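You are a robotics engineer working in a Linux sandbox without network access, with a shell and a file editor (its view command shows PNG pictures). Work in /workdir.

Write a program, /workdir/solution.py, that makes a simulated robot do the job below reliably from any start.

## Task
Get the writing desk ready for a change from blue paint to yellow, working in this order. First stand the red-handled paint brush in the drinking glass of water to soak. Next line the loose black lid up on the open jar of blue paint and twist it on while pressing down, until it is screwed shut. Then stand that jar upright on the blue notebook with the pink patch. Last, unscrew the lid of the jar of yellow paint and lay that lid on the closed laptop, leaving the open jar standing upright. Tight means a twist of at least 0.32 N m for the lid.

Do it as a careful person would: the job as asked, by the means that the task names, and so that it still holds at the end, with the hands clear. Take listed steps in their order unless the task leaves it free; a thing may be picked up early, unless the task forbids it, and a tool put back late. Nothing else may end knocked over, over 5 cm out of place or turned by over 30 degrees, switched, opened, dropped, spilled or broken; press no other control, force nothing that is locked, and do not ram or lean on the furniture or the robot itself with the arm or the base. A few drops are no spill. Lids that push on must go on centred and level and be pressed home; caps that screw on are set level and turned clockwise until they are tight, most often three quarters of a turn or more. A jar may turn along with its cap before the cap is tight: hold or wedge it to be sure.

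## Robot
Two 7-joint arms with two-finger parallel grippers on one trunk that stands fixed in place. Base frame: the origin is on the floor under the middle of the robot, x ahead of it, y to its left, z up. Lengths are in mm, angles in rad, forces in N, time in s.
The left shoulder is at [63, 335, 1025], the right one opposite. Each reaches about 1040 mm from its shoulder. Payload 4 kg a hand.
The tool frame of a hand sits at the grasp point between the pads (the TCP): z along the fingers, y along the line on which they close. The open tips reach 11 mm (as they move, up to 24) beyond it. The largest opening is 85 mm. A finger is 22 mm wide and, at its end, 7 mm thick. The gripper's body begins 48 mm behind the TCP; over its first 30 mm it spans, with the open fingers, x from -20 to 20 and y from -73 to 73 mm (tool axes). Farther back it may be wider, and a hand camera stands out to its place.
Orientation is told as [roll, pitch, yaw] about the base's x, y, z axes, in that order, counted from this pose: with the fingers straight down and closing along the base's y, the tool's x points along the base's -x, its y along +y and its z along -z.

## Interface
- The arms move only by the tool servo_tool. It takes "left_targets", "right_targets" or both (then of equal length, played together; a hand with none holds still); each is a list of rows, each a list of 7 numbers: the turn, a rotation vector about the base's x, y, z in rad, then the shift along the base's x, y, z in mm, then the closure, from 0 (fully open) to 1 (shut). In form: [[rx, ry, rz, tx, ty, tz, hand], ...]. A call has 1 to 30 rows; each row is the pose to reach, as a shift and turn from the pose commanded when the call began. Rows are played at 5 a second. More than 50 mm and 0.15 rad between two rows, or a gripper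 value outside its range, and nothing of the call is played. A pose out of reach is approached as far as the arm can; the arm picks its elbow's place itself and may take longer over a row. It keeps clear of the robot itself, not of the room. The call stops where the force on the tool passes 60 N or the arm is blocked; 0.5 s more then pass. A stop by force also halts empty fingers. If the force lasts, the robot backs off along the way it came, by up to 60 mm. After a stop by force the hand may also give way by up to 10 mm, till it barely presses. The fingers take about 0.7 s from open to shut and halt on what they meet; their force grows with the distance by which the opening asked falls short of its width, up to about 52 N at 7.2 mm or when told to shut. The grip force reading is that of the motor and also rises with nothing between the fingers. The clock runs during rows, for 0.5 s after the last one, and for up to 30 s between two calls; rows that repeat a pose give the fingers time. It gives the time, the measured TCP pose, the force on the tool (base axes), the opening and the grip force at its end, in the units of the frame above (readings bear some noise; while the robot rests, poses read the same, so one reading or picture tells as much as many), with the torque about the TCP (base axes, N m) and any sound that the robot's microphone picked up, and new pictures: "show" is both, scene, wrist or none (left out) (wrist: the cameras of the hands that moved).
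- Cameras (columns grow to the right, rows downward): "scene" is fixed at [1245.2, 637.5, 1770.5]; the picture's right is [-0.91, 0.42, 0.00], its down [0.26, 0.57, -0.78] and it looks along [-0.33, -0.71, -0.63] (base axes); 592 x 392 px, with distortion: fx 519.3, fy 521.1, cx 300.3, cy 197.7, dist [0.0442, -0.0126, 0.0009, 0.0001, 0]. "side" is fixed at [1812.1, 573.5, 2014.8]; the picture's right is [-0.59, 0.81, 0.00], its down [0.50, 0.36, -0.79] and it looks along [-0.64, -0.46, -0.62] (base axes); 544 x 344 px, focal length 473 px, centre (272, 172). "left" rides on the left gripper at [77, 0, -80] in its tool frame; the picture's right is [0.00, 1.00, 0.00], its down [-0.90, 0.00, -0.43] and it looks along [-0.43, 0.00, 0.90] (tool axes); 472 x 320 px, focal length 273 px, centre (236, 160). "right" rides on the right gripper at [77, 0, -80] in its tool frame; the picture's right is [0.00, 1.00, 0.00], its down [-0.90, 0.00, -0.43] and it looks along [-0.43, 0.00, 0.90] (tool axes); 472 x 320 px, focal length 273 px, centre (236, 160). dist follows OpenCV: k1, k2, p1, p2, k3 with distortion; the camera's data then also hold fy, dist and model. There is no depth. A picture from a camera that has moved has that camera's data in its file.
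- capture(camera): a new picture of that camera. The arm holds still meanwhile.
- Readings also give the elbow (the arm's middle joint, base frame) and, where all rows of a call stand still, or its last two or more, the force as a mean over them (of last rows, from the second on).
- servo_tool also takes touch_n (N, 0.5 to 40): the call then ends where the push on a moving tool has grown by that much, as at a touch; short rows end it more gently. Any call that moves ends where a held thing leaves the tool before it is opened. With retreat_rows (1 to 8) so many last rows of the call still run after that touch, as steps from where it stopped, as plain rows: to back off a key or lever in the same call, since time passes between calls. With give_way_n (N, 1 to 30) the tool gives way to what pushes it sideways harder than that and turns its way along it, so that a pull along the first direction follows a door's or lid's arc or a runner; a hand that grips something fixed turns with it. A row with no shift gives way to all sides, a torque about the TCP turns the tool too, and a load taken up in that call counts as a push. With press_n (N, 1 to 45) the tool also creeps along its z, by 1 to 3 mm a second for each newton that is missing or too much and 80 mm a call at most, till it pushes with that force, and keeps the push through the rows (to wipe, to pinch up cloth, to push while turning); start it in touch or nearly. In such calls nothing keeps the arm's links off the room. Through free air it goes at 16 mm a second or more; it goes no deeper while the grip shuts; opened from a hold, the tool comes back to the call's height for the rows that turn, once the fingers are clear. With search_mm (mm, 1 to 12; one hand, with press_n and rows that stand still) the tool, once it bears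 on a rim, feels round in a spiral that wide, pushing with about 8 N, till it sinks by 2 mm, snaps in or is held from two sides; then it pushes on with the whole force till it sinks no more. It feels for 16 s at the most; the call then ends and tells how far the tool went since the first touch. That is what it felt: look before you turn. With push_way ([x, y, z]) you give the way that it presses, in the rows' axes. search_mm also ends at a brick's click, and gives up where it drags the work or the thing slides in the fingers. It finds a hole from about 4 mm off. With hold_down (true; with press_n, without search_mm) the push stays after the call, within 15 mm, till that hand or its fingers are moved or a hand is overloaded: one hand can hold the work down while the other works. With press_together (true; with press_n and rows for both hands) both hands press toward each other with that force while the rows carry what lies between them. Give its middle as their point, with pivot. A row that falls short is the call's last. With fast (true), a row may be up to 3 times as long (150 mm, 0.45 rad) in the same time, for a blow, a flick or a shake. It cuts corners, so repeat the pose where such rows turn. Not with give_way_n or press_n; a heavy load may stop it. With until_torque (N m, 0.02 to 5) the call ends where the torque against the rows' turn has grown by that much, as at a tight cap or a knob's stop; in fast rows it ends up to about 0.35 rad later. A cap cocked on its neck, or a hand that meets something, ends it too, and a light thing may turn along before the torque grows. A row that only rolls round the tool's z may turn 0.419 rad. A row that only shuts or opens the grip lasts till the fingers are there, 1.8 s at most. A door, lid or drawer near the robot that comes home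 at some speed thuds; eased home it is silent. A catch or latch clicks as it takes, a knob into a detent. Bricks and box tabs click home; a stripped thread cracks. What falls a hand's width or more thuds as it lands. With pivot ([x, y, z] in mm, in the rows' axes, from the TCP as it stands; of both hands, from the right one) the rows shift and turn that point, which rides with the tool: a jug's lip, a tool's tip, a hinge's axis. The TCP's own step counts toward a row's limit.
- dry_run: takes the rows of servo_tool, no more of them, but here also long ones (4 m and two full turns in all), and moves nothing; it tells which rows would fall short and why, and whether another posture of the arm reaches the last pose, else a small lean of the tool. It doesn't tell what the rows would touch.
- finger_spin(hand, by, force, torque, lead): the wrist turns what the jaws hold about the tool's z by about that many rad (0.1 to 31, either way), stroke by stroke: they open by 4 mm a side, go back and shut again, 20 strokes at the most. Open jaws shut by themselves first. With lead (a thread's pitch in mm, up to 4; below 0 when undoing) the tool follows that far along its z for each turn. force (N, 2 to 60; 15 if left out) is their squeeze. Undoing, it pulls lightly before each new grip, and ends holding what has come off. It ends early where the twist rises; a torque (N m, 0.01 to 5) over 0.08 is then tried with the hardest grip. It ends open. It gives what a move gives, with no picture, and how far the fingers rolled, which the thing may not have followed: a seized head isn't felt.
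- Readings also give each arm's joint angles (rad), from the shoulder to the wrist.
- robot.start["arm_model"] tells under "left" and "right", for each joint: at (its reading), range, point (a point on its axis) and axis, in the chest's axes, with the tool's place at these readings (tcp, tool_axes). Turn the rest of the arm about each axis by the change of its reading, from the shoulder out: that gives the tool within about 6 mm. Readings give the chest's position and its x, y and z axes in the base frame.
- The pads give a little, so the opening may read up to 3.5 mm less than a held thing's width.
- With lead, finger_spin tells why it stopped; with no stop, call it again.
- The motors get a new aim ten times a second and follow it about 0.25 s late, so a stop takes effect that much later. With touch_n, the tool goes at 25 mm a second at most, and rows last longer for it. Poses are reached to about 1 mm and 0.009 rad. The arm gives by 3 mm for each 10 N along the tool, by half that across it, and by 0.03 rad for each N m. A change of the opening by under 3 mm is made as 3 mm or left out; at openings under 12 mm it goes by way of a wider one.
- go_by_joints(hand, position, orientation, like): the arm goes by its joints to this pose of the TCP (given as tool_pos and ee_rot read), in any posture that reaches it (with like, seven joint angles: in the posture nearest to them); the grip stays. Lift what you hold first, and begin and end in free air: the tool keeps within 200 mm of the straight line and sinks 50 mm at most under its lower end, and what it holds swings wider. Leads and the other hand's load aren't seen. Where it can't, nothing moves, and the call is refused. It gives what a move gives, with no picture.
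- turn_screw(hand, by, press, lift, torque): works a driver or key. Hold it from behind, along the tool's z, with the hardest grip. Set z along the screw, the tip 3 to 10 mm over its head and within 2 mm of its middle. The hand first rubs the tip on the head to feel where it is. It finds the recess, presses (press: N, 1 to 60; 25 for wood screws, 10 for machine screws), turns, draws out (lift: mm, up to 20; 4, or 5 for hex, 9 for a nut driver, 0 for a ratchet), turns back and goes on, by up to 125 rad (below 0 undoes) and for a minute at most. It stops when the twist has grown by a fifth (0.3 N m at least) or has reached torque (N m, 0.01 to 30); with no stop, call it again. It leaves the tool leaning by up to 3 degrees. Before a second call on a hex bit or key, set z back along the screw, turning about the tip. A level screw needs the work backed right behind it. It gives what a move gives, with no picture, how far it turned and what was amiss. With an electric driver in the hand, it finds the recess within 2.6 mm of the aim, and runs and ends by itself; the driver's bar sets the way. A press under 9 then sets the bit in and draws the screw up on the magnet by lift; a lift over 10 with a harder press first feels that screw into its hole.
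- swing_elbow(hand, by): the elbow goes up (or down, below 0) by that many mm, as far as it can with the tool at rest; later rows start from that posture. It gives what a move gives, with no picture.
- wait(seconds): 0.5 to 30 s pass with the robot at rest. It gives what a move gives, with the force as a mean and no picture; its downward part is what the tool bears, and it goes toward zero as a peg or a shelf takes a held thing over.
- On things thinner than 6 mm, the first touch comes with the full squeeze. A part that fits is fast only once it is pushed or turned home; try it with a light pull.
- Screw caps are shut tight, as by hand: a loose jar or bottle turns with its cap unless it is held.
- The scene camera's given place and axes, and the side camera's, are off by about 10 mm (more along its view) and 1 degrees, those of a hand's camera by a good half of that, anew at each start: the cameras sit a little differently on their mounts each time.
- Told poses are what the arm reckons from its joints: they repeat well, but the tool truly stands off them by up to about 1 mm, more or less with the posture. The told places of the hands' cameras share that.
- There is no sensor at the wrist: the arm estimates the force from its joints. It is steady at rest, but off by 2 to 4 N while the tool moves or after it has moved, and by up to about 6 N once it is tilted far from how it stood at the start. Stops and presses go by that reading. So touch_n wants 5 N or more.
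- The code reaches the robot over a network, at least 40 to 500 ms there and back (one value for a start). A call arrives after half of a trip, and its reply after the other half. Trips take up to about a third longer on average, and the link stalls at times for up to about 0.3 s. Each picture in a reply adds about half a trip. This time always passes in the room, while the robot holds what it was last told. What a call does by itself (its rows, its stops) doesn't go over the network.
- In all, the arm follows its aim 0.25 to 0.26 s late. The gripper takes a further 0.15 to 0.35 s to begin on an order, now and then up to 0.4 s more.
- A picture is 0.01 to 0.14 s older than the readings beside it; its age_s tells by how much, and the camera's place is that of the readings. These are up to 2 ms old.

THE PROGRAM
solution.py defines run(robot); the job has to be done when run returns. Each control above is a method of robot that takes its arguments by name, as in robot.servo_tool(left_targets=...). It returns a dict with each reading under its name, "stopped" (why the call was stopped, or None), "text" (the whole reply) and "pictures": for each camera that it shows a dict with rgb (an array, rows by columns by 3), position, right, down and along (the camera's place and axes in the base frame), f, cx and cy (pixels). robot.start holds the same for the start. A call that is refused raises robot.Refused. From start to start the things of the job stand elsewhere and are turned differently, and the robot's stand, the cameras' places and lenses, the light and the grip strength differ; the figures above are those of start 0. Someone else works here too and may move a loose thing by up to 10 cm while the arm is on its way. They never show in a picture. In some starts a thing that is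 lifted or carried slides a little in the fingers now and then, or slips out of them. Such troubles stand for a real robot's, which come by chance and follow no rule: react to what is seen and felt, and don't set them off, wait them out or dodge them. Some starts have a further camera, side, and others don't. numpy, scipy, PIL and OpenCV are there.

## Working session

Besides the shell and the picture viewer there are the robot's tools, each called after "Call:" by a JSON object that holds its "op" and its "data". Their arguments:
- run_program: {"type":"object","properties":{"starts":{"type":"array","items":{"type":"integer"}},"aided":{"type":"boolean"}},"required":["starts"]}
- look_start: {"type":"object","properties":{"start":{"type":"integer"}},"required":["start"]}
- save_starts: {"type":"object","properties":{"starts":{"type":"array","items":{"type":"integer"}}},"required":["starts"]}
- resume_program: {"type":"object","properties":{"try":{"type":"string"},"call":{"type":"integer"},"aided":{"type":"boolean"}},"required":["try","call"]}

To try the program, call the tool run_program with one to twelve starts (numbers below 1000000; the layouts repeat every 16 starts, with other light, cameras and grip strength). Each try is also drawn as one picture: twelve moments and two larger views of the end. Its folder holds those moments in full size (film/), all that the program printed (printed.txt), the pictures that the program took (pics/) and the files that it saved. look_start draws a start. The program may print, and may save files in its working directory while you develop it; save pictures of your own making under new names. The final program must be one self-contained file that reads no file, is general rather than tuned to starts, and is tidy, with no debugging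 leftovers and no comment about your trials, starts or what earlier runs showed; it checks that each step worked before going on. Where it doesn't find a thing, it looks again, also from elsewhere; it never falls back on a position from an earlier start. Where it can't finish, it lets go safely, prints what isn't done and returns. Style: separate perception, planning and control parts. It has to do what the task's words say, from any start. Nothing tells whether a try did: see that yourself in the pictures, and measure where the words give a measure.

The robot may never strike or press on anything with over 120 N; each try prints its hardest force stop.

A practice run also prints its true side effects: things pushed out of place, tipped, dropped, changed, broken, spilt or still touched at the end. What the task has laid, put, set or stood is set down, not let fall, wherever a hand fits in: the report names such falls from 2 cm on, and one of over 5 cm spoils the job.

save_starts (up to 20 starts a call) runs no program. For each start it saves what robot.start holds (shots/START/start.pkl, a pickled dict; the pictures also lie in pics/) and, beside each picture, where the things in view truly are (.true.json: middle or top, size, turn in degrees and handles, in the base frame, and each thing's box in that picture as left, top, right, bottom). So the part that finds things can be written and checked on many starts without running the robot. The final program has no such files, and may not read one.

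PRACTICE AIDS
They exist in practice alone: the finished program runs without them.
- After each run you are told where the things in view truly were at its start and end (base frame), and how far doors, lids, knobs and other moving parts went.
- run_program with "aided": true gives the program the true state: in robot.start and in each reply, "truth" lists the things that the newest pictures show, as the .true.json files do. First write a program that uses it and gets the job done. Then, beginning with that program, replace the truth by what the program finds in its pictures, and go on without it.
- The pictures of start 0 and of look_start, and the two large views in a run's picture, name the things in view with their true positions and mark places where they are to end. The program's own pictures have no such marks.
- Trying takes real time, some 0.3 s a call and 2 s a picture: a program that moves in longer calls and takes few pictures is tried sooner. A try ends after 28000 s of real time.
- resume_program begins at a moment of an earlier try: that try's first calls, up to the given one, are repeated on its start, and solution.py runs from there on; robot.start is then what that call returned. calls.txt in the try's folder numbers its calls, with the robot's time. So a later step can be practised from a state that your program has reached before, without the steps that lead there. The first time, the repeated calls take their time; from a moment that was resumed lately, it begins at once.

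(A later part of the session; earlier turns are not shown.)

```bash
cd /workdir/dev/src; cat p1_geometry.py p2_perception.py
```

```text
"""Change a writing desk over from blue paint to yellow.

The right hand fetches, sets down and twists; the left hand steadies a jar near the desk's
front edge and lends its camera. The parts below are: geometry, perception, planning, control
and the job itself. Lengths are in mm and angles in rad, in the robot's base frame.
"""
import copy
import itertools
from dataclasses import dataclass, replace
from functools import cached_property, lru_cache

import cv2
import numpy as np
from scipy import ndimage, optimize, sparse
from scipy.sparse.csgraph import dijkstra
from scipy.spatial.transform import Rotation

# ======================================================================================
# Geometry: sizes of the things, poses and the desk's frame
# ======================================================================================

DEG = np.pi / 180
UP = np.array([0.0, 0.0, 1.0])

DESK_Z, MAT_Z, NOTEBOOK_Z, LAPTOP_Z = 760.0, 761.0, 772.0, 778.0  # heights of the tops
NOTEBOOK_SIZE, LAPTOP_SIZE = (200.0, 170.0), (310.0, 220.0)
LID_RADIUS, LID_HEIGHT, THREAD_PITCH = 25.5, 14.3, 4.0
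JAR_RADIUS, JAR_HEIGHT, CAPPED_HEIGHT = 30.0, 68.0, 72.0
GLASS_RADIUS, GLASS_HEIGHT, GLASS_FLOOR = 42.0, 125.0, 9.0
BRUSH_LENGTH, BRUSH_RADIUS = 240.0, 4.2
FULL_OPENING = 85.0


class Trouble(Exception):
    """A step did not go as planned and has to be looked at afresh."""


def unit(vector):
    return vector / np.linalg.norm(vector, axis=-1, keepdims=True)


def length(vector):
    return np.linalg.norm(vector, axis=-1)


def level(heading):
    """The horizontal unit vector(s) of the given heading(s)."""
    heading = np.asarray(heading, float)
    return np.stack([np.cos(heading), np.sin(heading), np.zeros_like(heading)], -1)


def heading_of(vector):
    return np.arctan2(vector[..., 1], vector[..., 0])


def wrapped(angle):
    return (angle + np.pi) % (2 * np.pi) - np.pi


def at_height(point, z):
    point = np.array(point, float)
    point[..., 2] = z
    return point


def apart(a, b):
    """Horizontal distance."""
    return length((a - b)[..., :2])


class Frame:
    """One frame, or an array of them: origin p and axes R (as columns)."""

    def __init__(self, p, R):
        self.p, self.R = np.asarray(p, float), R

    def to_base(self, points):
        return points @ np.swapaxes(self.R, -1, -2) + (self.p[..., None, :] if self.p.ndim > 1 else self.p)

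    def to_own(self, points):
        return (points - self.p) @ self.R


class Pose(Frame):
    """Tool poses: the camera's side faces a heading, and the fingers tilt from straight down toward it."""

    def __init__(self, p, heading, tilt=0.0):
        shape = np.broadcast_shapes(np.shape(p)[:-1], np.shape(heading), np.shape(tilt))
        self.heading, self.tilt = np.broadcast_to(heading, shape), np.broadcast_to(tilt, shape)
        ahead, cos, sin = level(self.heading), np.cos(self.tilt)[..., None], np.sin(self.tilt)[..., None]
        x, z = cos * ahead + sin * UP, sin * ahead - cos * UP
        super().__init__(np.broadcast_to(p, shape + (3,)), np.stack([x, np.cross(z, x), z], -1))

    def __getitem__(self, index):
        return Pose(self.p[index], self.heading[index], self.tilt[index])

    def shifted(self, shift):
        return Pose(self.p + shift, self.heading, self.tilt)

    def backed(self, distance):
        """Drawn back along the fingers."""
        return self.shifted(-np.asarray(distance)[..., None] * self.R[..., 2])

    def turned(self, angle, pivot):
        """Turned about the vertical through the pivot."""
        arm = self.p - pivot
        swung = length(arm[..., :2])[..., None] * level(heading_of(arm) + angle)
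        return Pose(pivot + swung + arm * UP, self.heading + angle, self.tilt)


def sampled(route, step, turn):
    """Poses along the straight legs of a route, without its first one."""
    knots = [np.r_[pose.p, pose.heading, pose.tilt] for pose in route]
    legs = []
    for a, b in zip(knots, knots[1:]):
        count = int(np.ceil(max(length((b - a)[:3]) / step, length((b - a)[3:]) / turn, 0.5)))
        legs.append(np.linspace(a, b, count + 1)[1:])
    knots = np.concatenate(legs)
    return Pose(knots[:, :3], knots[:, 3], knots[:, 4])


@dataclass
class Desk:
    """The desk's frame: from its front corner at the window, along the front edge and in depth."""
    corner: np.ndarray
    inward: float  # heading from the front edge to the wall

    @property
    def along(self):
        return level(self.inward + np.pi / 2)

    def point(self, along, deep, z=MAT_Z):
        along, deep = np.asarray(along, float)[..., None], np.asarray(deep, float)[..., None]
        return at_height(self.corner + along * self.along + deep * level(self.inward), z)

    def coordinates(self, point):
        return (point - self.corner) @ self.along, (point - self.corner) @ level(self.inward)

    def grid(self, along, deep, step, z=MAT_Z):
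        return self.point(*np.meshgrid(np.arange(*along, step), np.arange(*deep, step), indexing="ij"), z)


@dataclass
class Slab:
    """A flat rectangular thing: the middle of its top, the heading of its long side, its size."""
    top: np.ndarray
    heading: float
    size: tuple

    def inset(self, point):
        """How far inside the outline a point lies."""
        offset = point - self.top
        return np.minimum(self.size[0] / 2 - abs(offset @ level(self.heading)),
                          self.size[1] / 2 - abs(offset @ level(self.heading + np.pi / 2)))


@dataclass
class Brush:
    tip: np.ndarray  # the end of the bristles
    end: np.ndarray  # the end of the handle

    @property
    def axis(self):
        return unit(self.end - self.tip)

    @property
    def standing(self):
        return self.axis[2] > 0.5

    def at(self, distances):
        """Points so far from the tip."""
        return self.tip + np.asarray(distances, float)[..., None] * self.axis

    def mapped(self, change):
        """The same brush in other coordinates."""
        return Brush(*change(np.array([self.tip, self.end])))


@dataclass
class World:
    """Where things were last seen. Round things are given by the middle of their foot."""
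    desk: Desk = None
    notebook: Slab = None
    laptop: Slab = None
    brush: Brush = None
    glass: np.ndarray = None
    blue_jar: np.ndarray = None
    yellow_jar: np.ndarray = None
    lid: np.ndarray = None  # the lid that lies loose
    capped: frozenset = frozenset()  # the names of the jars that have a lid on

    def surface(self, point):
        """The height of what a thing rests on at this place."""
        z = np.full(np.shape(point)[:-1], MAT_Z)
        for slab in (self.notebook, self.laptop):
            if slab is not None:
                z = np.where(slab.inset(point) > 0, slab.top[2], z)
        return z


FINGER_BOXES = 7  # so many of a hand's boxes, from the first, are fingers and palm
WRIST_BOXES = np.array([[(-40, -40, -200), (40, 40, -95)], [(-50, -50, -370), (50, 50, -200)]], float)


def tip_reach(opening):
    """How far the finger tips stand beyond the tool's point at this opening."""
    return np.sqrt(57.0 ** 2 - (opening / 2 - 4.9) ** 2) - 32.5


def hand_boxes(opening):
    """The hand's outline as boxes (low corner, high corner) in the tool's frame, fingers first."""
    tip, half, knuckle = tip_reach(opening), opening / 2, 58.0 + 0.22 * opening
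    fingers = [((-11, half, tip - 10), (11, half + 7, tip)),
               ((-11, half, tip - 41), (11, half + 13, tip - 10)),
               ((-17, min(half, 30), -100), (17, knuckle, tip - 41))]
    mirrored = [((a[0], -b[1], a[2]), (b[0], -a[1], b[2])) for a, b in fingers]
    body = [((-20, -30, -95), (20, 30, -48)),  # palm
            ((-62, -18, -132), (-36, 18, -80)),  # connector
            ((66, -17, -125), (102, 17, -86)),  # camera
            ((38, -6, -135), (66, 6, -108)),  # its stalk
            ((38, -46, -200), (88, 46, -138))]  # wrist module
    return np.array(fingers + mirrored + body, float)



# ======================================================================================
# Perception: pictures, the hand cameras' true mounts, and finding things
# ======================================================================================

def ramp(value, start, end):
    """Rises from 0 at start to 1 at end."""
    return np.clip((value - start) / (end - start), 0, 1)


def corners_of(boxes):
    picks = np.array(list(itertools.product((0, 1), repeat=3)))
    return boxes[:, picks, np.arange(3)]


def smoothed(picture):
    return cv2.GaussianBlur(np.float32(picture["rgb"]), (0, 0), 0.7) + 4


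def white_of(pictures):
    """The colour of the bright, nearly colourless parts of the pictures."""
    log = np.log(np.concatenate([smoothed(picture)[::3, ::3].reshape(-1, 3) for picture in pictures]))
    log = log[log.mean(1) >= np.median(log.mean(1))]
    grey, cast = log.mean(1), np.zeros(3)
    for tolerance in (0.15, 0.08, 0.05):
        off = abs(log - grey[:, None] - cast).max(1)
        neutral = off <= max(tolerance, np.percentile(off, 1))
        cast = np.median(log[neutral] - grey[neutral, None], 0)
    return np.exp(cast + np.median(grey[neutral]))


@dataclass(frozen=True)
class Calibration:
    mount: np.ndarray  # how a camera sits off its told pose: mm and mrad in its own axes
    white: np.ndarray  # the colour in which it shows light grey


class View:
    """A hand camera's picture. Blockers are sets of points whose outlines hide the room."""

    def __init__(self, picture, blockers=(), calibration=None):
        self.picture, self.blockers = picture, blockers
        self.calibration = calibration or Calibration(np.zeros(6), white_of([picture]))
        self.told = Frame(picture["position"], np.stack([picture[key] for key in ("right", "down", "along")], -1))
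        self.camera = self.mounted(self.calibration.mount)
        self.focal, self.middle = picture["f"], np.array([picture["cx"], picture["cy"]]) - 0.5

    def mounted(self, mount):
        return Frame(self.told.to_base(mount[:3]), self.told.R @ Rotation.from_rotvec(mount[3:] / 1000).as_matrix())

    def project(self, points):
        seen = self.camera.to_own(points)
        return self.middle + self.focal * seen[..., :2] / np.maximum(seen[..., 2:], 1.0)

    @cached_property
    def hidden(self):
        mask = np.zeros(self.picture["rgb"].shape[:2], np.uint8)
        for points in self.blockers:
            if self.camera.to_own(points)[:, 2].max() > 20:
                cv2.fillConvexPoly(mask, cv2.convexHull(np.int32(self.project(points).clip(-9999, 9999))), 1)
        return cv2.dilate(mask, np.ones((11, 11))) > 0

    @cached_property
    def layers(self):
        """Maps of how much each pixel looks like each material, free of the camera's colour cast."""
        colour = smoothed(self.picture) / self.calibration.white
        light = colour.mean(-1)
        green, blue = np.moveaxis(np.diff(np.log(colour)), -1, 0)  # against red, against green
        warm = -(green + blue)
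        layers = {
            "shade": -light,
            "black": ramp(light, 0.5, 0.35) * ramp(np.hypot(green, blue), 0.45, 0.3),
            "colour": ramp(np.hypot(green, blue), 0.1, 0.22) * ramp(light, 0.15, 0.3),
            "wood": ramp(warm, 0.18, 0.35) * ramp(blue, -0.02, -0.08),
            "navy": ramp(blue, 0.3, 0.7),
            "yellow": ramp(blue, -0.35, -0.7) * ramp(green, -0.5, -0.35),
            "red": ramp(green, -0.05, -0.8) * ramp(blue, -0.22, -0.1),
            "tint": ramp(green, 0.02, 0.11) * ramp(green, 0.5, 0.35) * ramp(light, 0.25, 0.4),
            "cover": np.maximum(ramp(green, 0.15, 0.4) * ramp(blue, 0.1, 0.17) * ramp(light, 0.5, 0.7),
                                ramp(green, -0.05, -0.12) * ramp(blue, -0.06, -0.02) * ramp(light, 0.8, 1.0)),
        }
        return {name: np.where(self.hidden, np.nan, layer) for name, layer in layers.items()}

    def seen_in(self, frame):
        """The same view, of points that are given in this frame."""
        view = copy.copy(self)
        view.hidden, view.camera = self.hidden, Frame(frame.to_own(self.camera.p), frame.R.T @ self.camera.R)
        return view

    def read(self, layer, pixels):
        """A layer's values at these pixels; NaN where the camera did not see."""
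        return ndimage.map_coordinates(self.layers[layer], np.moveaxis(pixels, -1, 0)[::-1], order=1, cval=np.nan)


def mean_seen(values, axis=0):
    """The mean of the values that are not NaN; NaN where there is none."""
    count = np.isfinite(values).sum(axis)
    return np.where(count > 0, np.nansum(values, axis) / np.maximum(count, 1), np.nan)


def calibrate(views):
    """A camera's calibration; its mount is the one for which the rays to matched features meet."""
    sift, matcher, features, pairs = cv2.SIFT_create(contrastThreshold=0.02), cv2.BFMatcher(), [], []
    for view in views:
        free = np.uint8(~ndimage.binary_dilation(view.hidden, iterations=12))
        keys, descriptors = sift.detectAndCompute(cv2.cvtColor(view.picture["rgb"], cv2.COLOR_RGB2GRAY), free)
        if len(keys) > 8:
            spots = (cv2.KeyPoint_convert(keys) - 0.25 - view.middle) / view.focal
            features.append((view, np.c_[spots, np.ones(len(keys))], descriptors))

    def misses(mount, first, second, rays_a, rays_b):
        a, b = first.mounted(mount), second.mounted(mount)
        base, rays_a, rays_b = unit(b.p - a.p), rays_a @ a.R.T, rays_b @ b.R.T
        across_a, across_b = np.cross(base, rays_a), np.cross(base, rays_b)
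        spread = np.hypot(length((across_a @ b.R)[:, :2]), length((across_b @ a.R)[:, :2]))
        return first.focal * np.sum(rays_a * across_b, 1) / spread

    for (first, rays_a, codes_a), (second, rays_b, codes_b) in itertools.combinations(features, 2):
        matches = [(best.queryIdx, best.trainIdx) for best, runner_up in matcher.knnMatch(codes_a, codes_b, k=2)
                   if best.distance < 0.75 * runner_up.distance]
        if len(matches) >= 8 and length(first.told.p - second.told.p) > 20:
            a, b = np.transpose(matches)
            likely = abs(misses(np.zeros(6), first, second, rays_a[a], rays_b[b])) < 10
            if likely.sum() >= 8:
                pairs.append((first, second, rays_a[a][likely], rays_b[b][likely]))

    def residuals(mount):
        return np.concatenate([misses(mount, *pair) for pair in pairs] + [mount / [12, 12, 12, 20, 20, 20]])

    mount = np.zeros(6)
    for scale in (2.0, 0.6):
        mount = optimize.least_squares(residuals, mount, loss="cauchy", f_scale=scale).x
    return Calibration(mount, white_of([view.picture for view in views]))


@dataclass(frozen=True)
class Edge:
    """Points of an outline in a thing's own frame, with more of a layer inside than outside."""
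    layer: str
    points: np.ndarray
    outward: np.ndarray
    side: int = 0  # 1: counts only where it faces away from the camera, -1: toward it


def circle(layer, radius, height, side):
    outward = level(np.arange(0, 360, 8) * DEG)
    return Edge(layer, radius * outward + height * UP, outward, side)


def polygon(layer, corners, height, side=0, count=20):
    """The sides through these corners, which run counterclockwise round the thing."""
    corners = np.c_[corners, np.full(len(corners), height)]
    runs = np.diff(corners, axis=0)
    points = corners[:-1] + np.linspace(0.08, 0.92, count)[:, None, None] * runs
    return Edge(layer, points.reshape(-1, 3), np.tile(unit(np.cross(runs, UP)), (count, 1)), side)


@dataclass(frozen=True)
class Look:
    """How a thing shows in pictures: a patch of some material for finding, edges for measuring."""
    layer: str
    heights: tuple  # of the patch, above the thing's foot
    pattern: callable  # tells which offsets (x, y) lie on the patch and which beside it
    reach: float  # of the pattern
    edges: tuple
    least: float  # the score from which the thing counts as seen
    headings: tuple = (0.0,)  # the ways it can be turned


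def round_look(layer, heights, radius, edges, least):
    def disc(x, y):
        return np.hypot(x, y) < radius - 4, abs(np.hypot(x, y) - radius - 13) < 5
    return Look(layer, heights, disc, radius + 20, edges, least)


def slab_look(layer, size, height, near_height):
    def rectangle(x, y):
        inset = np.minimum(size[0] / 2 - abs(x), size[1] / 2 - abs(y))
        return inset > 3, abs(inset + 14) < 9
    corners = np.array([(1, 1), (-1, 1), (-1, -1), (1, -1), (1, 1)]) * size / 2
    edges = polygon(layer, corners, height, 1), polygon(layer, corners, near_height, -1)
    return Look(layer, (height,), rectangle, np.hypot(*size) / 2 + 30, edges, 0.45, np.arange(0, 180, 3) * DEG)


def desk_pattern(x, y):
    """From the desk's corner, x in depth: bare wood and notebook have colour, the mat and the room little."""
    return ((x > 0) & (x < 38) & (y > 0) & (y < 600) | (x > 0) & (x < 240) & (y > 0) & (y < 60),
            (abs(x - 170) < 170) & (abs(y + 30) < 28) | (abs(x - 80) < 34) & (abs(y - 420) < 170))


def brush_pattern(x, y):
    """From the brush's middle, x toward the end of the tapering handle."""
    half_width = np.interp(x, (0, 120), (BRUSH_RADIUS, 0.5))
    flanks = (abs(x - 20) < 100) & (abs(abs(y) - 10) < 3)
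    return (x > FERRULE) & (x < 120) & (abs(y) < half_width), flanks | (x < FERRULE) & (x > -120) & (abs(y) < 9)


FERRULE = -78.0  # where the red handle begins, from the brush's middle
DESK = Look("colour", (0.0,), desk_pattern, 620, (polygon("wood", [(0, 620), (0, 0), (230, 0)], 0.0, 1, 40),),
            0.5, np.arange(-72, -17, 3) * DEG)
NOTEBOOK = slab_look("cover", NOTEBOOK_SIZE, NOTEBOOK_Z - MAT_Z, NOTEBOOK_Z - MAT_Z)
LAPTOP = slab_look("black", LAPTOP_SIZE, LAPTOP_Z - MAT_Z, 0.0)
BRUSH = Look("red", (BRUSH_RADIUS,), brush_pattern, 125,
             (polygon("red", [(110, 2), (0, 4.2), (FERRULE, 3), (FERRULE, -3), (0, -4.2), (110, -2)], BRUSH_RADIUS),),
             0.2, np.arange(0, 360, 2) * DEG)
LID = round_look("black", (LID_HEIGHT,), LID_RADIUS, (circle("shade", 25.3, 12, 1), circle("shade", 25.3, 0, -1)), 0.7)
CAPPED_JAR = round_look("black", (CAPPED_HEIGHT,), LID_RADIUS,
                        (circle("shade", 25.3, 70, 1), circle("shade", 25, 52, -1)), 0.72)
BLUE_JAR = round_look("navy", (55.0,), 19,
                      (circle("navy", 22.5, 44, 1), circle("navy", 21, 66, -1), circle("shade", 25, 52, -1)), 0.35)
YELLOW_JAR = round_look("yellow", (55.0,), 19, (circle("shade", 25, 52, -1),), 0.3)
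GLASS = round_look("tint", (40.0, 80.0, 120.0), 38, (circle("tint", 41.5, 124, 1), circle("tint", 32, 1, -1)), 0.3)


def square_grid(reach, step):
    """Horizontal offsets round zero."""
    steps = np.arange(-reach, reach + step / 2, step)
    return np.stack(np.meshgrid(steps, steps, [0.0], indexing="ij"), -1)[:, :, 0]


def peak(score):
    return np.unravel_index(np.argmax(score), score.shape)


def pattern_scores(views, look, feet, headings):
    """How well a thing would explain the views, for each heading and each cell of a grid."""
    plan = mean_seen(np.array([view.read(look.layer, view.project(feet + height * UP))
                               for view in views for height in look.heights]))
    step_i, step_j = (at_height(step - feet[0, 0], 0) for step in (feet[1, 0], feet[0, 1]))
    cells = np.arange(-int(look.reach / length(step_i)), int(look.reach / length(step_i)) + 1)
    offsets = cells[:, None, None] * step_i + cells[None, :, None] * step_j
    images = np.float32(np.nan_to_num(plan)), np.float32(np.isfinite(plan))

    def mean_over(region):
        kernel = np.float32(region / region.sum())
        total, seen = (cv2.filter2D(image, -1, kernel, borderType=cv2.BORDER_CONSTANT) for image in images)
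        return total / np.maximum(seen, 0.7)

    regions = (look.pattern(offsets @ level(heading), offsets @ level(heading + np.pi / 2)) for heading in headings)
    return np.array([mean_over(on) - mean_over(beside) for on, beside in regions])


def edge_contrast(view, edge, feet, heading):
    """The step of a layer across an outline, summed, with the thing at each cell of a grid."""
    turn = Rotation.from_rotvec(heading * UP)
    points, outward, middle = turn.apply(edge.points), turn.apply(edge.outward), feet.mean((0, 1))
    counts = edge.side * np.sum(outward * (middle + points - view.camera.p), -1) >= 0
    points, outward = points[counts], outward[counts]
    origin = view.project(middle + points)
    along = unit(view.project(middle + points + np.cross(UP, outward)) - origin + 1e-9)
    across = view.project(middle + points + outward) - origin
    across = unit(across - np.sum(across * along, -1, keepdims=True) * along + 1e-9)
    pixels = view.project(feet[:, :, None] + points)
    return np.nansum(view.read(edge.layer, pixels - across) - view.read(edge.layer, pixels + across), -1)


def snap(views, look, foot, heading, reach):
    """Move and turn a thing's outline onto the edges that the views show."""
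    turns = np.arange(-4, 5) * 0.6 * DEG if len(look.headings) > 1 else np.zeros(1)
    for _ in range(2):
        feet = foot + square_grid(reach, reach / 7)
        contrast = np.array([sum(edge_contrast(view, edge, feet, heading + turn) for view in views for edge in look.edges)
                             for turn in turns])
        best = peak(contrast)
        foot, heading, reach, turns = feet[best[1:]], heading + turns[best[0]], reach / 4, turns / 4
    return foot, heading


def find(views, look, feet, allowed=True, headings=None):
    """Foot and heading of a thing that stands at an allowed cell of a grid; None if it is not seen."""
    headings = look.headings if headings is None else headings
    scores = pattern_scores(views, look, feet, headings) * allowed
    best = peak(scores)
    if scores[best] < look.least:
        return None
    return snap(views, look, feet[best[1:]], headings[best[0]], 2 * apart(feet[0, 0], feet[0, 1]) + 1)


def find_near(views, look, foot, heading=0.0, radius=12.0):
    """As find, for a thing that should still be about where it was."""
    feet = foot + square_grid(look.reach + radius, 2.0)
    headings = heading + np.arange(-8, 9, 2) * DEG if len(look.headings) > 1 else None
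    return find(views, look, feet, apart(feet, foot) < radius, headings)


def find_desk(views):
    corners = [600.0, -250.0, DESK_Z] + square_grid(600, 6)
    found = find(views, DESK, corners, apart(corners, np.array([350.0, -500.0, 0.0])) < 280)
    return found and Desk(*found)


def look_of(world, name):
    if name in world.capped:
        return CAPPED_JAR
    return {"blue_jar": BLUE_JAR, "yellow_jar": YELLOW_JAR, "lid": LID, "glass": GLASS}[name]


def find_again(views, world, name, radius):
    """The foot of a round thing that is within so many mm of its known place, or None."""
    found = find_near(views, look_of(world, name), getattr(world, name), radius=radius)
    return found and found[0]


def brush_at(foot, heading):
    middle, half = foot + BRUSH_RADIUS * UP, BRUSH_LENGTH / 2 * level(heading)
    return Brush(middle - half, middle + half)


def find_brush_again(views, brush):
    """A brush that lies about where it did, or None."""
    found = find_near(views, BRUSH, brush.at(BRUSH_LENGTH / 2) - BRUSH_RADIUS * UP, heading_of(brush.axis))
    return found and brush_at(*found)


def find_held_brush(view, hand, held):
    """How the brush lies between the fingers of the other hand, in that tool's frame; or None."""
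    facing = np.sign(hand.to_own(view.camera.p)[1])
    plane = Frame(np.zeros(3), np.array([[1, 0, 0], [0, 0, facing], [0, -facing, 0]]))
    flat, view = held.mapped(plane.to_own), view.seen_in(hand).seen_in(plane)
    middle = at_height(flat.at(BRUSH_LENGTH / 2), -BRUSH_RADIUS)
    feet = middle + square_grid(BRUSH.reach + 70, 2.0)
    found = find([view], BRUSH, feet, apart(feet, middle) < 70, heading_of(flat.axis) + np.arange(-60, 61, 2) * DEG)
    return found and brush_at(*found).mapped(plane.to_base)


def find_standing_brush(views, glass):
    """The brush that stands on the floor of the glass and leans on its rim, or None."""
    floor = square_grid(24, 4).reshape(-1, 1, 3)
    tips = glass + GLASS_FLOOR * UP + floor[length(floor[:, 0]) <= 24]
    axes = unit(glass + GLASS_HEIGHT * UP + (GLASS_RADIUS - 7) * level(np.arange(0, 360, 4) * DEG) - tips)
    handles = tips[..., None, :] + np.arange(90, 225, 9)[:, None] * axes[..., None, :]
    redness = np.nan_to_num(mean_seen(np.array([view.read("red", view.project(handles)) for view in views]))).mean(-1)
    tip, rim = peak(redness)
    return Brush(tips[tip, 0], tips[tip, 0] + BRUSH_LENGTH * axes[tip, rim]) if redness.max() > 0.25 else None


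def find_lying_brush(views, world):
    for height in (NOTEBOOK_Z, MAT_Z):
        feet = world.desk.grid((-120, 900), (-150, 440), 2, height)
        found = find(views, BRUSH, feet, open_desk(world.desk, feet) & (abs(world.surface(feet) - height) < 8))
        if found:
            return brush_at(*found)
    return None


def open_desk(desk, feet):
    """Which places are on the part of the desk that the job is about, and not in its tray."""
    along, deep = desk.coordinates(feet)
    return (along > 10) & (along < 900) & (deep > 0) & (deep < 400) & ((along > 255) | (deep < 235))


def find_jars(views, feet, allowed, before):
    """Feet by name, and which are capped. Capped jars look alike and are told by their last places."""
    jars, closed = {}, []
    opened = before.yellow_jar is not None and apart(feet, before.yellow_jar) < 130
    for name, look, likely in (("blue_jar", BLUE_JAR, True), ("yellow_jar", YELLOW_JAR, opened)):
        found = find(views, look, feet, allowed & likely)
        if found:
            jars[name], allowed = found[0], allowed & (apart(feet, found[0]) > 50)
    unseen = [name for name in ("blue_jar", "yellow_jar") if name not in jars]
    for _ in unseen:
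        found = find(views, CAPPED_JAR, feet, allowed)
        if not found:
            return jars, frozenset()
        closed, allowed = closed + [found[0]], allowed & (apart(feet, found[0]) > 50)
    if len(closed) == 2:
        if before.blue_jar is None:
            return jars, frozenset()
        closed = min(closed, closed[::-1], key=lambda pair: np.sqrt(apart(pair[0], before.blue_jar))
                     + np.sqrt(apart(pair[1], before.yellow_jar)))
    return {**jars, **dict(zip(unseen, closed))}, frozenset(unseen)


def find_things(views, before):
    """The world as the views show it, with None for what they do not show."""
    world = World(before.desk)
    for name, look, size, height in (("notebook", NOTEBOOK, NOTEBOOK_SIZE, NOTEBOOK_Z),
                                     ("laptop", LAPTOP, LAPTOP_SIZE, LAPTOP_Z)):
        found = find(views, look, world.desk.grid((-100, 1100), (-100, 460), 4))
        setattr(world, name, found and Slab(at_height(found[0], height), found[1], size))
    feet = world.desk.grid((-40, 960), (-40, 460), 3)
    feet[..., 2] = world.surface(feet)
    allowed = open_desk(world.desk, feet)
    jars, capped = find_jars(views, feet, allowed, before)
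    for jar in jars.values():
        allowed &= apart(feet, jar) > 50
    glass, lid = (find(views, look, feet, allowed) for look in (GLASS, LID))
    world = replace(world, **jars, capped=capped, glass=glass and glass[0], lid=lid and lid[0])
    world.brush = (glass and find_standing_brush(views, world.glass)) or find_lying_brush(views, world)
    return world
```

```bash
cd /workdir/dev/src; cat p3_planning.py
```

```text
# ======================================================================================
# Planning: clearance, grips, routes and the place where a jar is worked on
# ======================================================================================

SHOULDERS = {"left": np.array([63.0, 335.0, 1025.0]), "right": np.array([63.0, -335.0, 1025.0])}
WRIST_TO_TOOL, ARM_SPAN = 309.3, (270.0, 726.0)  # the span is from shoulder to wrist
HEADINGS = np.arange(-130, 111, 5) * DEG  # those that the right wrist turns to
AMPLE = 20.0  # more clearance than this makes no difference
STANDOFF = 90.0  # a hand takes its last look from so far behind a grip
JAR_OPENING, LID_OPENING, BRUSH_OPENING, REGRIP_OPENING = 78.0, 66.0, 26.0, 61.0
BRUSH_GRIP, BRUSH_LEAN = 175.0, 15 * DEG  # where it is held, from its tip; how it leans into the glass
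BRUSH_HOVER = 140.0  # from so high up it is let down into the glass
CELL, CARRY_LIFTS = 14.0, np.array([16.0, 30.0, 90.0, 150.0])  # the lattice on which things are carried

BULK = {"lid": (LID_RADIUS, LID_HEIGHT), "glass": (GLASS_RADIUS + 2, GLASS_HEIGHT + 2),  # radius and height
        "blue_jar": (JAR_RADIUS, CAPPED_HEIGHT), "yellow_jar": (JAR_RADIUS, CAPPED_HEIGHT)}

# Low and high corners (along, deep, height) in the desk's frame, with room to spare
DESK_TOP = [(0, 0, 600), (1400, 440, MAT_Z)]
FURNITURE = [[(-5, 235, 700), (255, 440, 810)],  # tray
             [(-10, 260, 700), (120, 440, 1400)],  # lamp's arm
             [(0, 215, 1095), (240, 440, 1400)],  # lamp's head
             [(-400, 412, 700), (1400, 600, 1800)],  # wall, with what hangs on it
             [(-400, 352, 1095), (1400, 600, 1800)],  # shelves
             [(-600, -120, 600), (-120, 600, 1070)],  # window sill and plants
             [(950, 0, 700), (1400, 440, 920)],  # far end of the desk
             [(370, -590, 400), (870, -395, 950)]]  # chair's back


def reachable(side, poses):
    span = length(poses.backed(WRIST_TO_TOOL).p - SHOULDERS[side])
    return (span > ARM_SPAN[0]) & (span < ARM_SPAN[1])


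def rings(middles, radius):
    return (middles[:, None] + radius * level(np.arange(12) * 30 * DEG)).reshape(-1, 3)


@lru_cache(maxsize=None)
def hand_points(opening):
    """Points on the outside of hand and wrist, in the tool's frame."""
    points = [rings(-np.arange(95, 200, 26)[:, None] * UP, 40), rings(-np.arange(230, 370, 33)[:, None] * UP, 50)]
    for low, high in hand_boxes(opening):
        steps = (np.linspace(a, b, 2 + int((b - a) / 24)) for a, b in zip(low, high))
        points.append(np.stack(np.meshgrid(*steps), -1).reshape(-1, 3))
    return np.concatenate(points)


def outline_of(name, foot):
    """Points on the outside of a round thing."""
    radius, height = BULK[name]
    return rings(foot + np.linspace(0, height, 2 + int(height / 30))[:, None] * UP, radius)


def distance_from(gaps):
    """The signed distance from a solid, given the gap along each of its axes."""
    return length(np.maximum(gaps, 0)) + np.minimum(gaps.max(-1), 0)


def gaps_from(clouds, boxes, rounded=False):
    """How near each cloud of points comes to some boxes, or to the upright cylinders that fill them."""
    gaps = np.full(len(clouds), 2 * AMPLE)
    spans = [(clouds.min(axis) - 2 * AMPLE, clouds.max(axis) + 2 * AMPLE) for axis in (1, 0)]
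    for low, high in np.float32(boxes):
        near_clouds, near_points = (np.all((most > low) & (least < high), -1) for least, most in spans)
        offsets, half = abs(clouds[near_clouds][:, near_points] - (low + high) / 2), (high - low) / 2
        if rounded:
            offsets, half = np.stack([length(offsets[..., :2]), offsets[..., 2]], -1), half[1:]
        gaps[near_clouds] = np.minimum(gaps[near_clouds], distance_from(offsets - half).min(-1, initial=np.inf))
    return gaps


class Obstacles:
    """What a hand and its load keep clear of. Tops that things rest on may be come close to."""

    MARGIN, TOP_MARGIN = 5.0, 1.5

    def __init__(self, world, without=(), hand=None):
        desk = Frame(at_height(world.desk.corner, 0), np.stack([world.desk.along, level(world.desk.inward), UP], -1))
        self.tops, self.blocks, self.posts = [(desk, [DESK_TOP])], [(desk, FURNITURE)], []
        for slab in (world.notebook, world.laptop):
            if slab is not None:
                half = np.array(slab.size) / 2 + self.MARGIN
                frame = Frame(slab.top, Rotation.from_rotvec(slab.heading * UP).as_matrix())
                self.tops.append((frame, [[(*-half, -30), (*half, 0)]]))
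        for name, (radius, height) in BULK.items():
            foot = getattr(world, name)
            if name not in without and foot is not None:
                self.posts.append((foot - (radius, radius, 0), foot + (radius, radius, height)))
        if "brush" not in without and world.brush is not None:
            start, size = (140, 16) if world.brush.standing else (0, 8)
            self.posts += [(point - size, point + size) for point in world.brush.at(np.arange(start, BRUSH_LENGTH + 1, 20))]
        if hand is not None:
            pose, opening = hand
            self.blocks.append((pose, np.r_[hand_boxes(opening), WRIST_BOXES]))

    def clearance(self, poses, points):
        """The room left round points of the tool's frame at each pose; below 0 is too near."""
        clouds = poses.to_base(points).reshape(-1, len(points), 3)
        room, above = (np.min([gaps_from(np.float32(frame.to_own(clouds)), boxes) for frame, boxes in solids], 0)
                       for solids in (self.blocks, self.tops))
        room = np.minimum(room, gaps_from(np.float32(clouds), self.posts, rounded=True)) - self.MARGIN
        return np.where(above < self.TOP_MARGIN, above - self.TOP_MARGIN, np.minimum(room, AMPLE)).reshape(poses.heading.shape)

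    def room(self, side, poses, points):
        """As clearance, with poses out of the arm's reach counted as blocked."""
        room, within = np.full(poses.heading.shape, -np.inf), reachable(side, poses)
        if within.any():
            room[within] = self.clearance(poses[within], points)
        return room

    def approach_room(self, side, grips, opening, standoff=STANDOFF):
        """The least room of an open hand on its way in to each grip."""
        return np.min([self.room(side, grips.backed(back), hand_points(opening))
                       for back in np.linspace(0, standoff, 4)], 0)


def jar_grip(foot, heading, tilt):
    return Pose(foot + 37 * UP, heading, tilt)


def lid_grip(foot, heading, tilt):
    """The lid's axis runs through the pads near their lowest point, just above the lid's edge."""
    pose, across = Pose(foot, heading, tilt), 11 * np.minimum(1, np.asarray(tilt) / (45 * DEG))[..., None]
    rise = 2.5 + (11 - across) * np.sin(pose.tilt)[..., None]
    return pose.shifted(across * pose.R[..., 0] + rise * UP).backed(tip_reach(2 * LID_RADIUS))


def brush_grip(brush):
    """Fingers straight down on a brush that lies, the camera toward the end of its handle."""
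    return Pose(brush.at(BRUSH_GRIP), heading_of(brush.axis)).backed(tip_reach(2 * BRUSH_RADIUS) - BRUSH_RADIUS + 1)


def holding_grip(foot, heading):
    """The left hand lies nearly level round a jar, with its camera hanging beyond the desk's edge."""
    return Pose(foot + 27 * UP - 8 * level(heading), heading + np.pi, -85 * DEG)


def neck_grip(foot, heading, tilt):
    return lid_grip(lid_on(foot), heading, tilt)


def glass_grip(foot, heading, tilt):
    return Pose(foot + 52 * UP, heading, tilt)


@dataclass(frozen=True)
class Handle:
    """A way for the right hand to take a round thing."""
    grip: callable
    opening: float  # on the way in
    width: float
    tilts: tuple  # the least and the most, in degrees


LID_HANDLE = Handle(lid_grip, LID_OPENING, 50.0, (0, 60))
UPRIGHT_LID_HANDLE = replace(LID_HANDLE, tilts=(0, 0))
JAR_HANDLES = Handle(jar_grip, JAR_OPENING, 58.0, (0, 60)), Handle(neck_grip, LID_OPENING, 47.0, (0, 44))
HANDLES = {"lid": [LID_HANDLE], "blue_jar": JAR_HANDLES, "yellow_jar": JAR_HANDLES,
           "glass": [Handle(glass_grip, FULL_OPENING, 72.0, (72, 80))]}


def lid_on(jar):
    """The foot of a lid that is screwed onto this jar."""
    return jar + (CAPPED_HEIGHT - LID_HEIGHT) * UP


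def looking_pose(target, heading, tilt, distance):
    """The pose from which a hand's camera has the target in the middle of its picture."""
    pose = Pose(target, heading, tilt)
    return pose.shifted(-pose.R @ (np.array([77.0, 0, -80]) + distance * np.array([-0.43, 0, 0.903])))


def parking_pose(desk):
    """The left hand waits in front of the desk, and its camera overlooks it."""
    return Pose(desk.point(500, -170, 1030), desk.inward + 165 * DEG, -55 * DEG)


def plan_travel(side, start, goal, obstacles, points):
    """Waypoints from start to goal: straight, or up, across and down again."""
    routes = [[goal]]
    for height in np.arange(max(start.p[2], goal.p[2]), 1170, 45):
        up, over = (pose.shifted((height - pose.p[2]) * UP) for pose in (start, goal))
        for pulled in (0, 60, 140):
            inward = [pose.shifted(pulled * unit(at_height(SHOULDERS[side] - pose.p, 0))) for pose in (up, over)]
            routes += [[*inward, goal], [inward[0], goal], [inward[1], goal]]
    ends = [float(obstacles.clearance(pose, points)) for pose in (start, goal)]
    for wanted in (min(12.0, *ends) - 0.5, min(0.0, *ends) - 0.5):
        for route in routes:
            poses = sampled([start, *route], 12, 0.08)
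            if np.all(obstacles.room(side, poses, points)[2:] >= wanted):
                return route
    raise Trouble(f"there is no free way for the {side} hand")


def free_grips(handle, foot, obstacles):
    """A few free grips, from upright to slanting, that are roomy and easy on the wrist."""
    grips = []
    for least in range(handle.tilts[0], handle.tilts[1] + 1, 12):
        poses = handle.grip(foot, *np.meshgrid(HEADINGS, np.arange(least, min(least + 8, handle.tilts[1]) + 1, 4) * DEG))
        room = obstacles.approach_room("right", poses, handle.opening)
        merit = np.where(room >= 0, room - 0.04 * abs(poses.heading / DEG + 10) - 0.1 * poses.tilt / DEG, -np.inf)
        if room.max() >= 0:
            grips.append(poses[peak(merit)])
    return grips


@dataclass
class Carry:
    """How a round thing is taken, the waypoints of the hand, and where the thing's foot ends."""
    name: str
    handle: Handle
    grip: Pose
    route: list = None
    foot: np.ndarray = None


def plan_carry(world, name, cost_of, obstacles, grip=None):
    """A low way for a round thing to a good place, so that it would not fall far if it slipped.

    cost_of(feet) rates the places, inf where one will not do. The grip is chosen unless the thing
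    is held already. Gives a Carry, or None.
    """
    foot = getattr(world, name)
    cells = [steps_through(here, *span, CELL) for here, span in zip(world.desk.coordinates(foot), ((35, 900), (34, 400)))]
    feet = world.desk.point(*np.meshgrid(*cells, indexing="ij"))
    feet[..., 2] = world.surface(feet)
    costs = cost_of(feet)
    if not np.isfinite(costs).any():
        return None
    choices = [Carry(name, handle, pose) for handle in HANDLES[name]
               for pose in ([grip] if grip else free_grips(handle, foot, obstacles))]
    for height, choice in itertools.product(np.unique(np.maximum(MAT_Z + CARRY_LIFTS, foot[2] + 8)), choices):
        carry = search_lattice(choice, foot, obstacles, feet, costs, height)
        if carry:
            return carry
    return None


def steps_through(here, low, high, step):
    """Evenly spaced values from about low to about high, one of which is the given one."""
    return here + step * np.arange(min(0, int((low - here) / step)), max(0, int((high - here) / step)) + 1)


def search_lattice(carry, foot, obstacles, feet, costs, height):
    """The cheapest way at this height over a lattice of headings and places, or None."""
    grip, handle = carry.grip, carry.handle
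    points = np.r_[hand_points(handle.width), grip.to_own(outline_of(carry.name, foot))]
    turns = steps_through(0.0, *(HEADINGS[[0, -1]] - grip.heading) * (carry.name != "glass"), 15 * DEG)
    landed = grip.turned(turns[:, None, None], foot).shifted(feet - foot)
    goals = np.broadcast_to(np.isfinite(costs), landed.heading.shape).copy()
    goals[goals] = obstacles.room("right", landed[goals].shifted(3 * UP), points) >= 0
    goals[goals] = obstacles.approach_room("right", landed[goals], handle.opening) >= 1
    if not goals.any():
        return None
    poses = landed.shifted((height - feet[..., 2:]) * UP)
    room = np.array([obstacles.room("right", poses[turn], points) for turn in range(len(turns))])
    origin = (np.argmin(abs(turns)), *peak(-apart(feet, foot)))
    room[origin] = max(room[origin], 0)
    distances, previous = shortest_ways(room, origin, (2 * CELL, CELL, CELL))
    totals = np.where(goals, distances + costs, np.inf)
    if not np.isfinite(totals.min()):
        return None
    nodes = [np.argmin(totals)]
    while previous[nodes[0]] >= 0:
        nodes.insert(0, previous[nodes[0]])
    route, end = poses[np.unravel_index(nodes, room.shape)], feet[peak(-totals)[1:]]
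    lowered = route.shifted(min(0.0, end[2] + CARRY_LIFTS[0] - height) * UP)
    descent = max(np.flatnonzero(obstacles.room("right", lowered, points) < 4), default=-1) + 1
    return replace(carry, route=[*route[:descent + 1], *lowered[descent:]], foot=end)


def shortest_ways(room, origin, spacing):
    """Distances from the origin through the free nodes of a lattice; narrow places count more."""
    index, toll = np.arange(room.size).reshape(room.shape), 1 + 4 * ramp(room.ravel(), AMPLE, 0)
    starts, ends, weights = [], [], []
    for move in ((1, 0, 0), (0, 1, 0), (0, 0, 1), (0, 1, 1), (0, 1, -1)):
        a, b = (index[tuple(slice(max(0, -way * d), size - max(0, way * d)) for d, size in zip(move, room.shape))].ravel()
                for way in (1, -1))
        free = (room.flat[a] >= 0) & (room.flat[b] >= 0)
        starts.append(a[free])
        ends.append(b[free])
        weights.append(length(np.multiply(move, spacing)) * (toll[a] + toll[b])[free] / 2)
    graph = sparse.csr_matrix((np.concatenate(weights), (np.concatenate(starts), np.concatenate(ends))), (room.size,) * 2)
    distances, previous = dijkstra(graph, False, index[tuple(origin)], return_predecessors=True)
    return distances.reshape(room.shape), previous


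def slab_costs(slab, feet):
    """Rates places on a slab: well inside its outline, and the nearer to its middle the better."""
    return np.where(slab.inset(feet) >= 42, 12 * np.maximum(0, 80 - slab.inset(feet)), np.inf)


@dataclass
class Station:
    """How a jar is worked on where it stands: the left hand's grip, the right hand's tilt and sweep."""
    hold: Pose
    tilt: float
    sweep: tuple  # the lowest and the highest heading

    @property
    def span(self):
        return self.sweep[1] - self.sweep[0]


def plan_station(world, name, tilts):
    """The station with the first of the tilts that leaves a useful sweep; None if there is none."""
    jar = getattr(world, name)
    holds = holding_grip(jar, world.desk.inward + np.array([0, -12, 12, -24, 24]) * DEG)
    room = Obstacles(world, [name]).approach_room("left", holds, JAR_OPENING)
    if room.max() < 0:
        return None
    hold = holds[np.argmax(np.minimum(room, 6))]
    holder = hold, 2 * JAR_RADIUS
    if name not in world.capped and not free_grips(UPRIGHT_LID_HANDLE, world.lid, Obstacles(world, ["lid"], holder)):
        return None
    obstacles = Obstacles(world, [name], holder)
    for tilt in tilts:
        runs, count = ndimage.label(obstacles.approach_room("right", neck_grip(jar, HEADINGS, tilt), LID_OPENING) >= 1)
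        if count:
            run = HEADINGS[runs == 1 + np.argmax(np.bincount(runs)[1:])]
            run = np.sort(run[np.argsort(abs(run + 10 * DEG))[:25]])
            if run[-1] - run[0] > 38 * DEG:
                return Station(hold, tilt, (run[0], run[-1]))
    return None


def station_costs(world, name, tilts, feet):
    """Rates places near the front edge by the sweep that the right hand would have there."""
    along, deep = world.desk.coordinates(feet)
    costs = np.full(along.shape, np.inf)
    for cell in zip(*np.nonzero((deep > 58) & (deep < 88) & (along > 250) & (along < 650))):
        station = plan_station(replace(world, **{name: feet[cell]}), name, tilts)
        if station:
            costs[cell] = 2 * (120 - station.span / DEG)
    return costs


def glass_costs(world, name, feet):
    """Rates places close to the glass's own by the room that they leave for the hand at a jar."""
    jar = getattr(world, name)
    hand = jar + 50 * unit(at_height(SHOULDERS["right"] - jar, 0))
    return np.where((apart(feet, world.glass) < 44.5) & (feet[..., 2] == MAT_Z), -20 * apart(feet, hand), np.inf)


def tilt_for_laptop(world):
    """The least tilt of a grip on the lid with which the right hand reaches onto the laptop."""
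    feet = world.desk.grid((300, 900), (34, 400), 8, LAPTOP_Z)
    feet = feet[world.laptop.inset(feet) > 52]
    headings = heading_of(feet - SHOULDERS["right"])
    tilts = np.arange(0, 61, 6) * DEG
    return min((tilt for tilt in tilts if reachable("right", lid_grip(feet, headings, tilt)).any()), default=tilts[-1])


def regrip_costs(world, feet):
    """Rates places on the mat where the lid can be taken anew, with a grip that reaches the laptop."""
    grips = lid_grip(feet, heading_of(feet - SHOULDERS["right"]), tilt_for_laptop(world))
    room = Obstacles(world, ["lid"]).approach_room("right", grips, LID_OPENING)
    along, deep = world.desk.coordinates(feet)
    free = (room >= 8) & (along > 270) & (deep > 70) & (world.laptop.inset(feet) < -55)
    return np.where(free, -0.5 * world.laptop.inset(feet), np.inf)


def soaking_pose(glass, heading, held):
    """The hand's pose with the tip of the brush (given in the tool's frame) just over the glass's floor."""
    tip = glass + (GLASS_FLOOR + 3) * UP - 5 * level(heading)
    pose = Pose(tip, heading, np.pi / 2 - BRUSH_LEAN - np.arctan2(-held.axis[2], held.axis[0]))
    return pose.shifted(-pose.R @ held.tip)


def plan_lean(world, held):
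    """The heading toward which the brush is to lean in the glass: away from the work to come."""
    headings = np.arange(-70, 61, 5) * DEG
    poses, obstacles = soaking_pose(world.glass, headings, held), Obstacles(world, ["brush", "glass"])
    points = np.r_[hand_points(BRUSH_OPENING), held.at(np.linspace(0, BRUSH_LENGTH, 25))]
    room = np.min([obstacles.room("right", poses.shifted(rise * UP), points) for rise in (0, BRUSH_HOVER / 2, BRUSH_HOVER)]
                  + [obstacles.approach_room("right", poses, BRUSH_OPENING)], 0)
    ends = world.glass + 90 * level(headings)
    away = sum(np.minimum(apart(ends, jar), 200) for jar in (world.blue_jar, world.yellow_jar))
    merit = np.where(room >= 0, 5 * room + away + 0.5 * np.minimum(world.desk.coordinates(ends)[1], 280), -np.inf)
    if not np.isfinite(merit.max()):
        raise Trouble("there is no room for the hand at the glass")
    return headings[np.argmax(merit - 0.2 * abs(headings / DEG + 10))]
```

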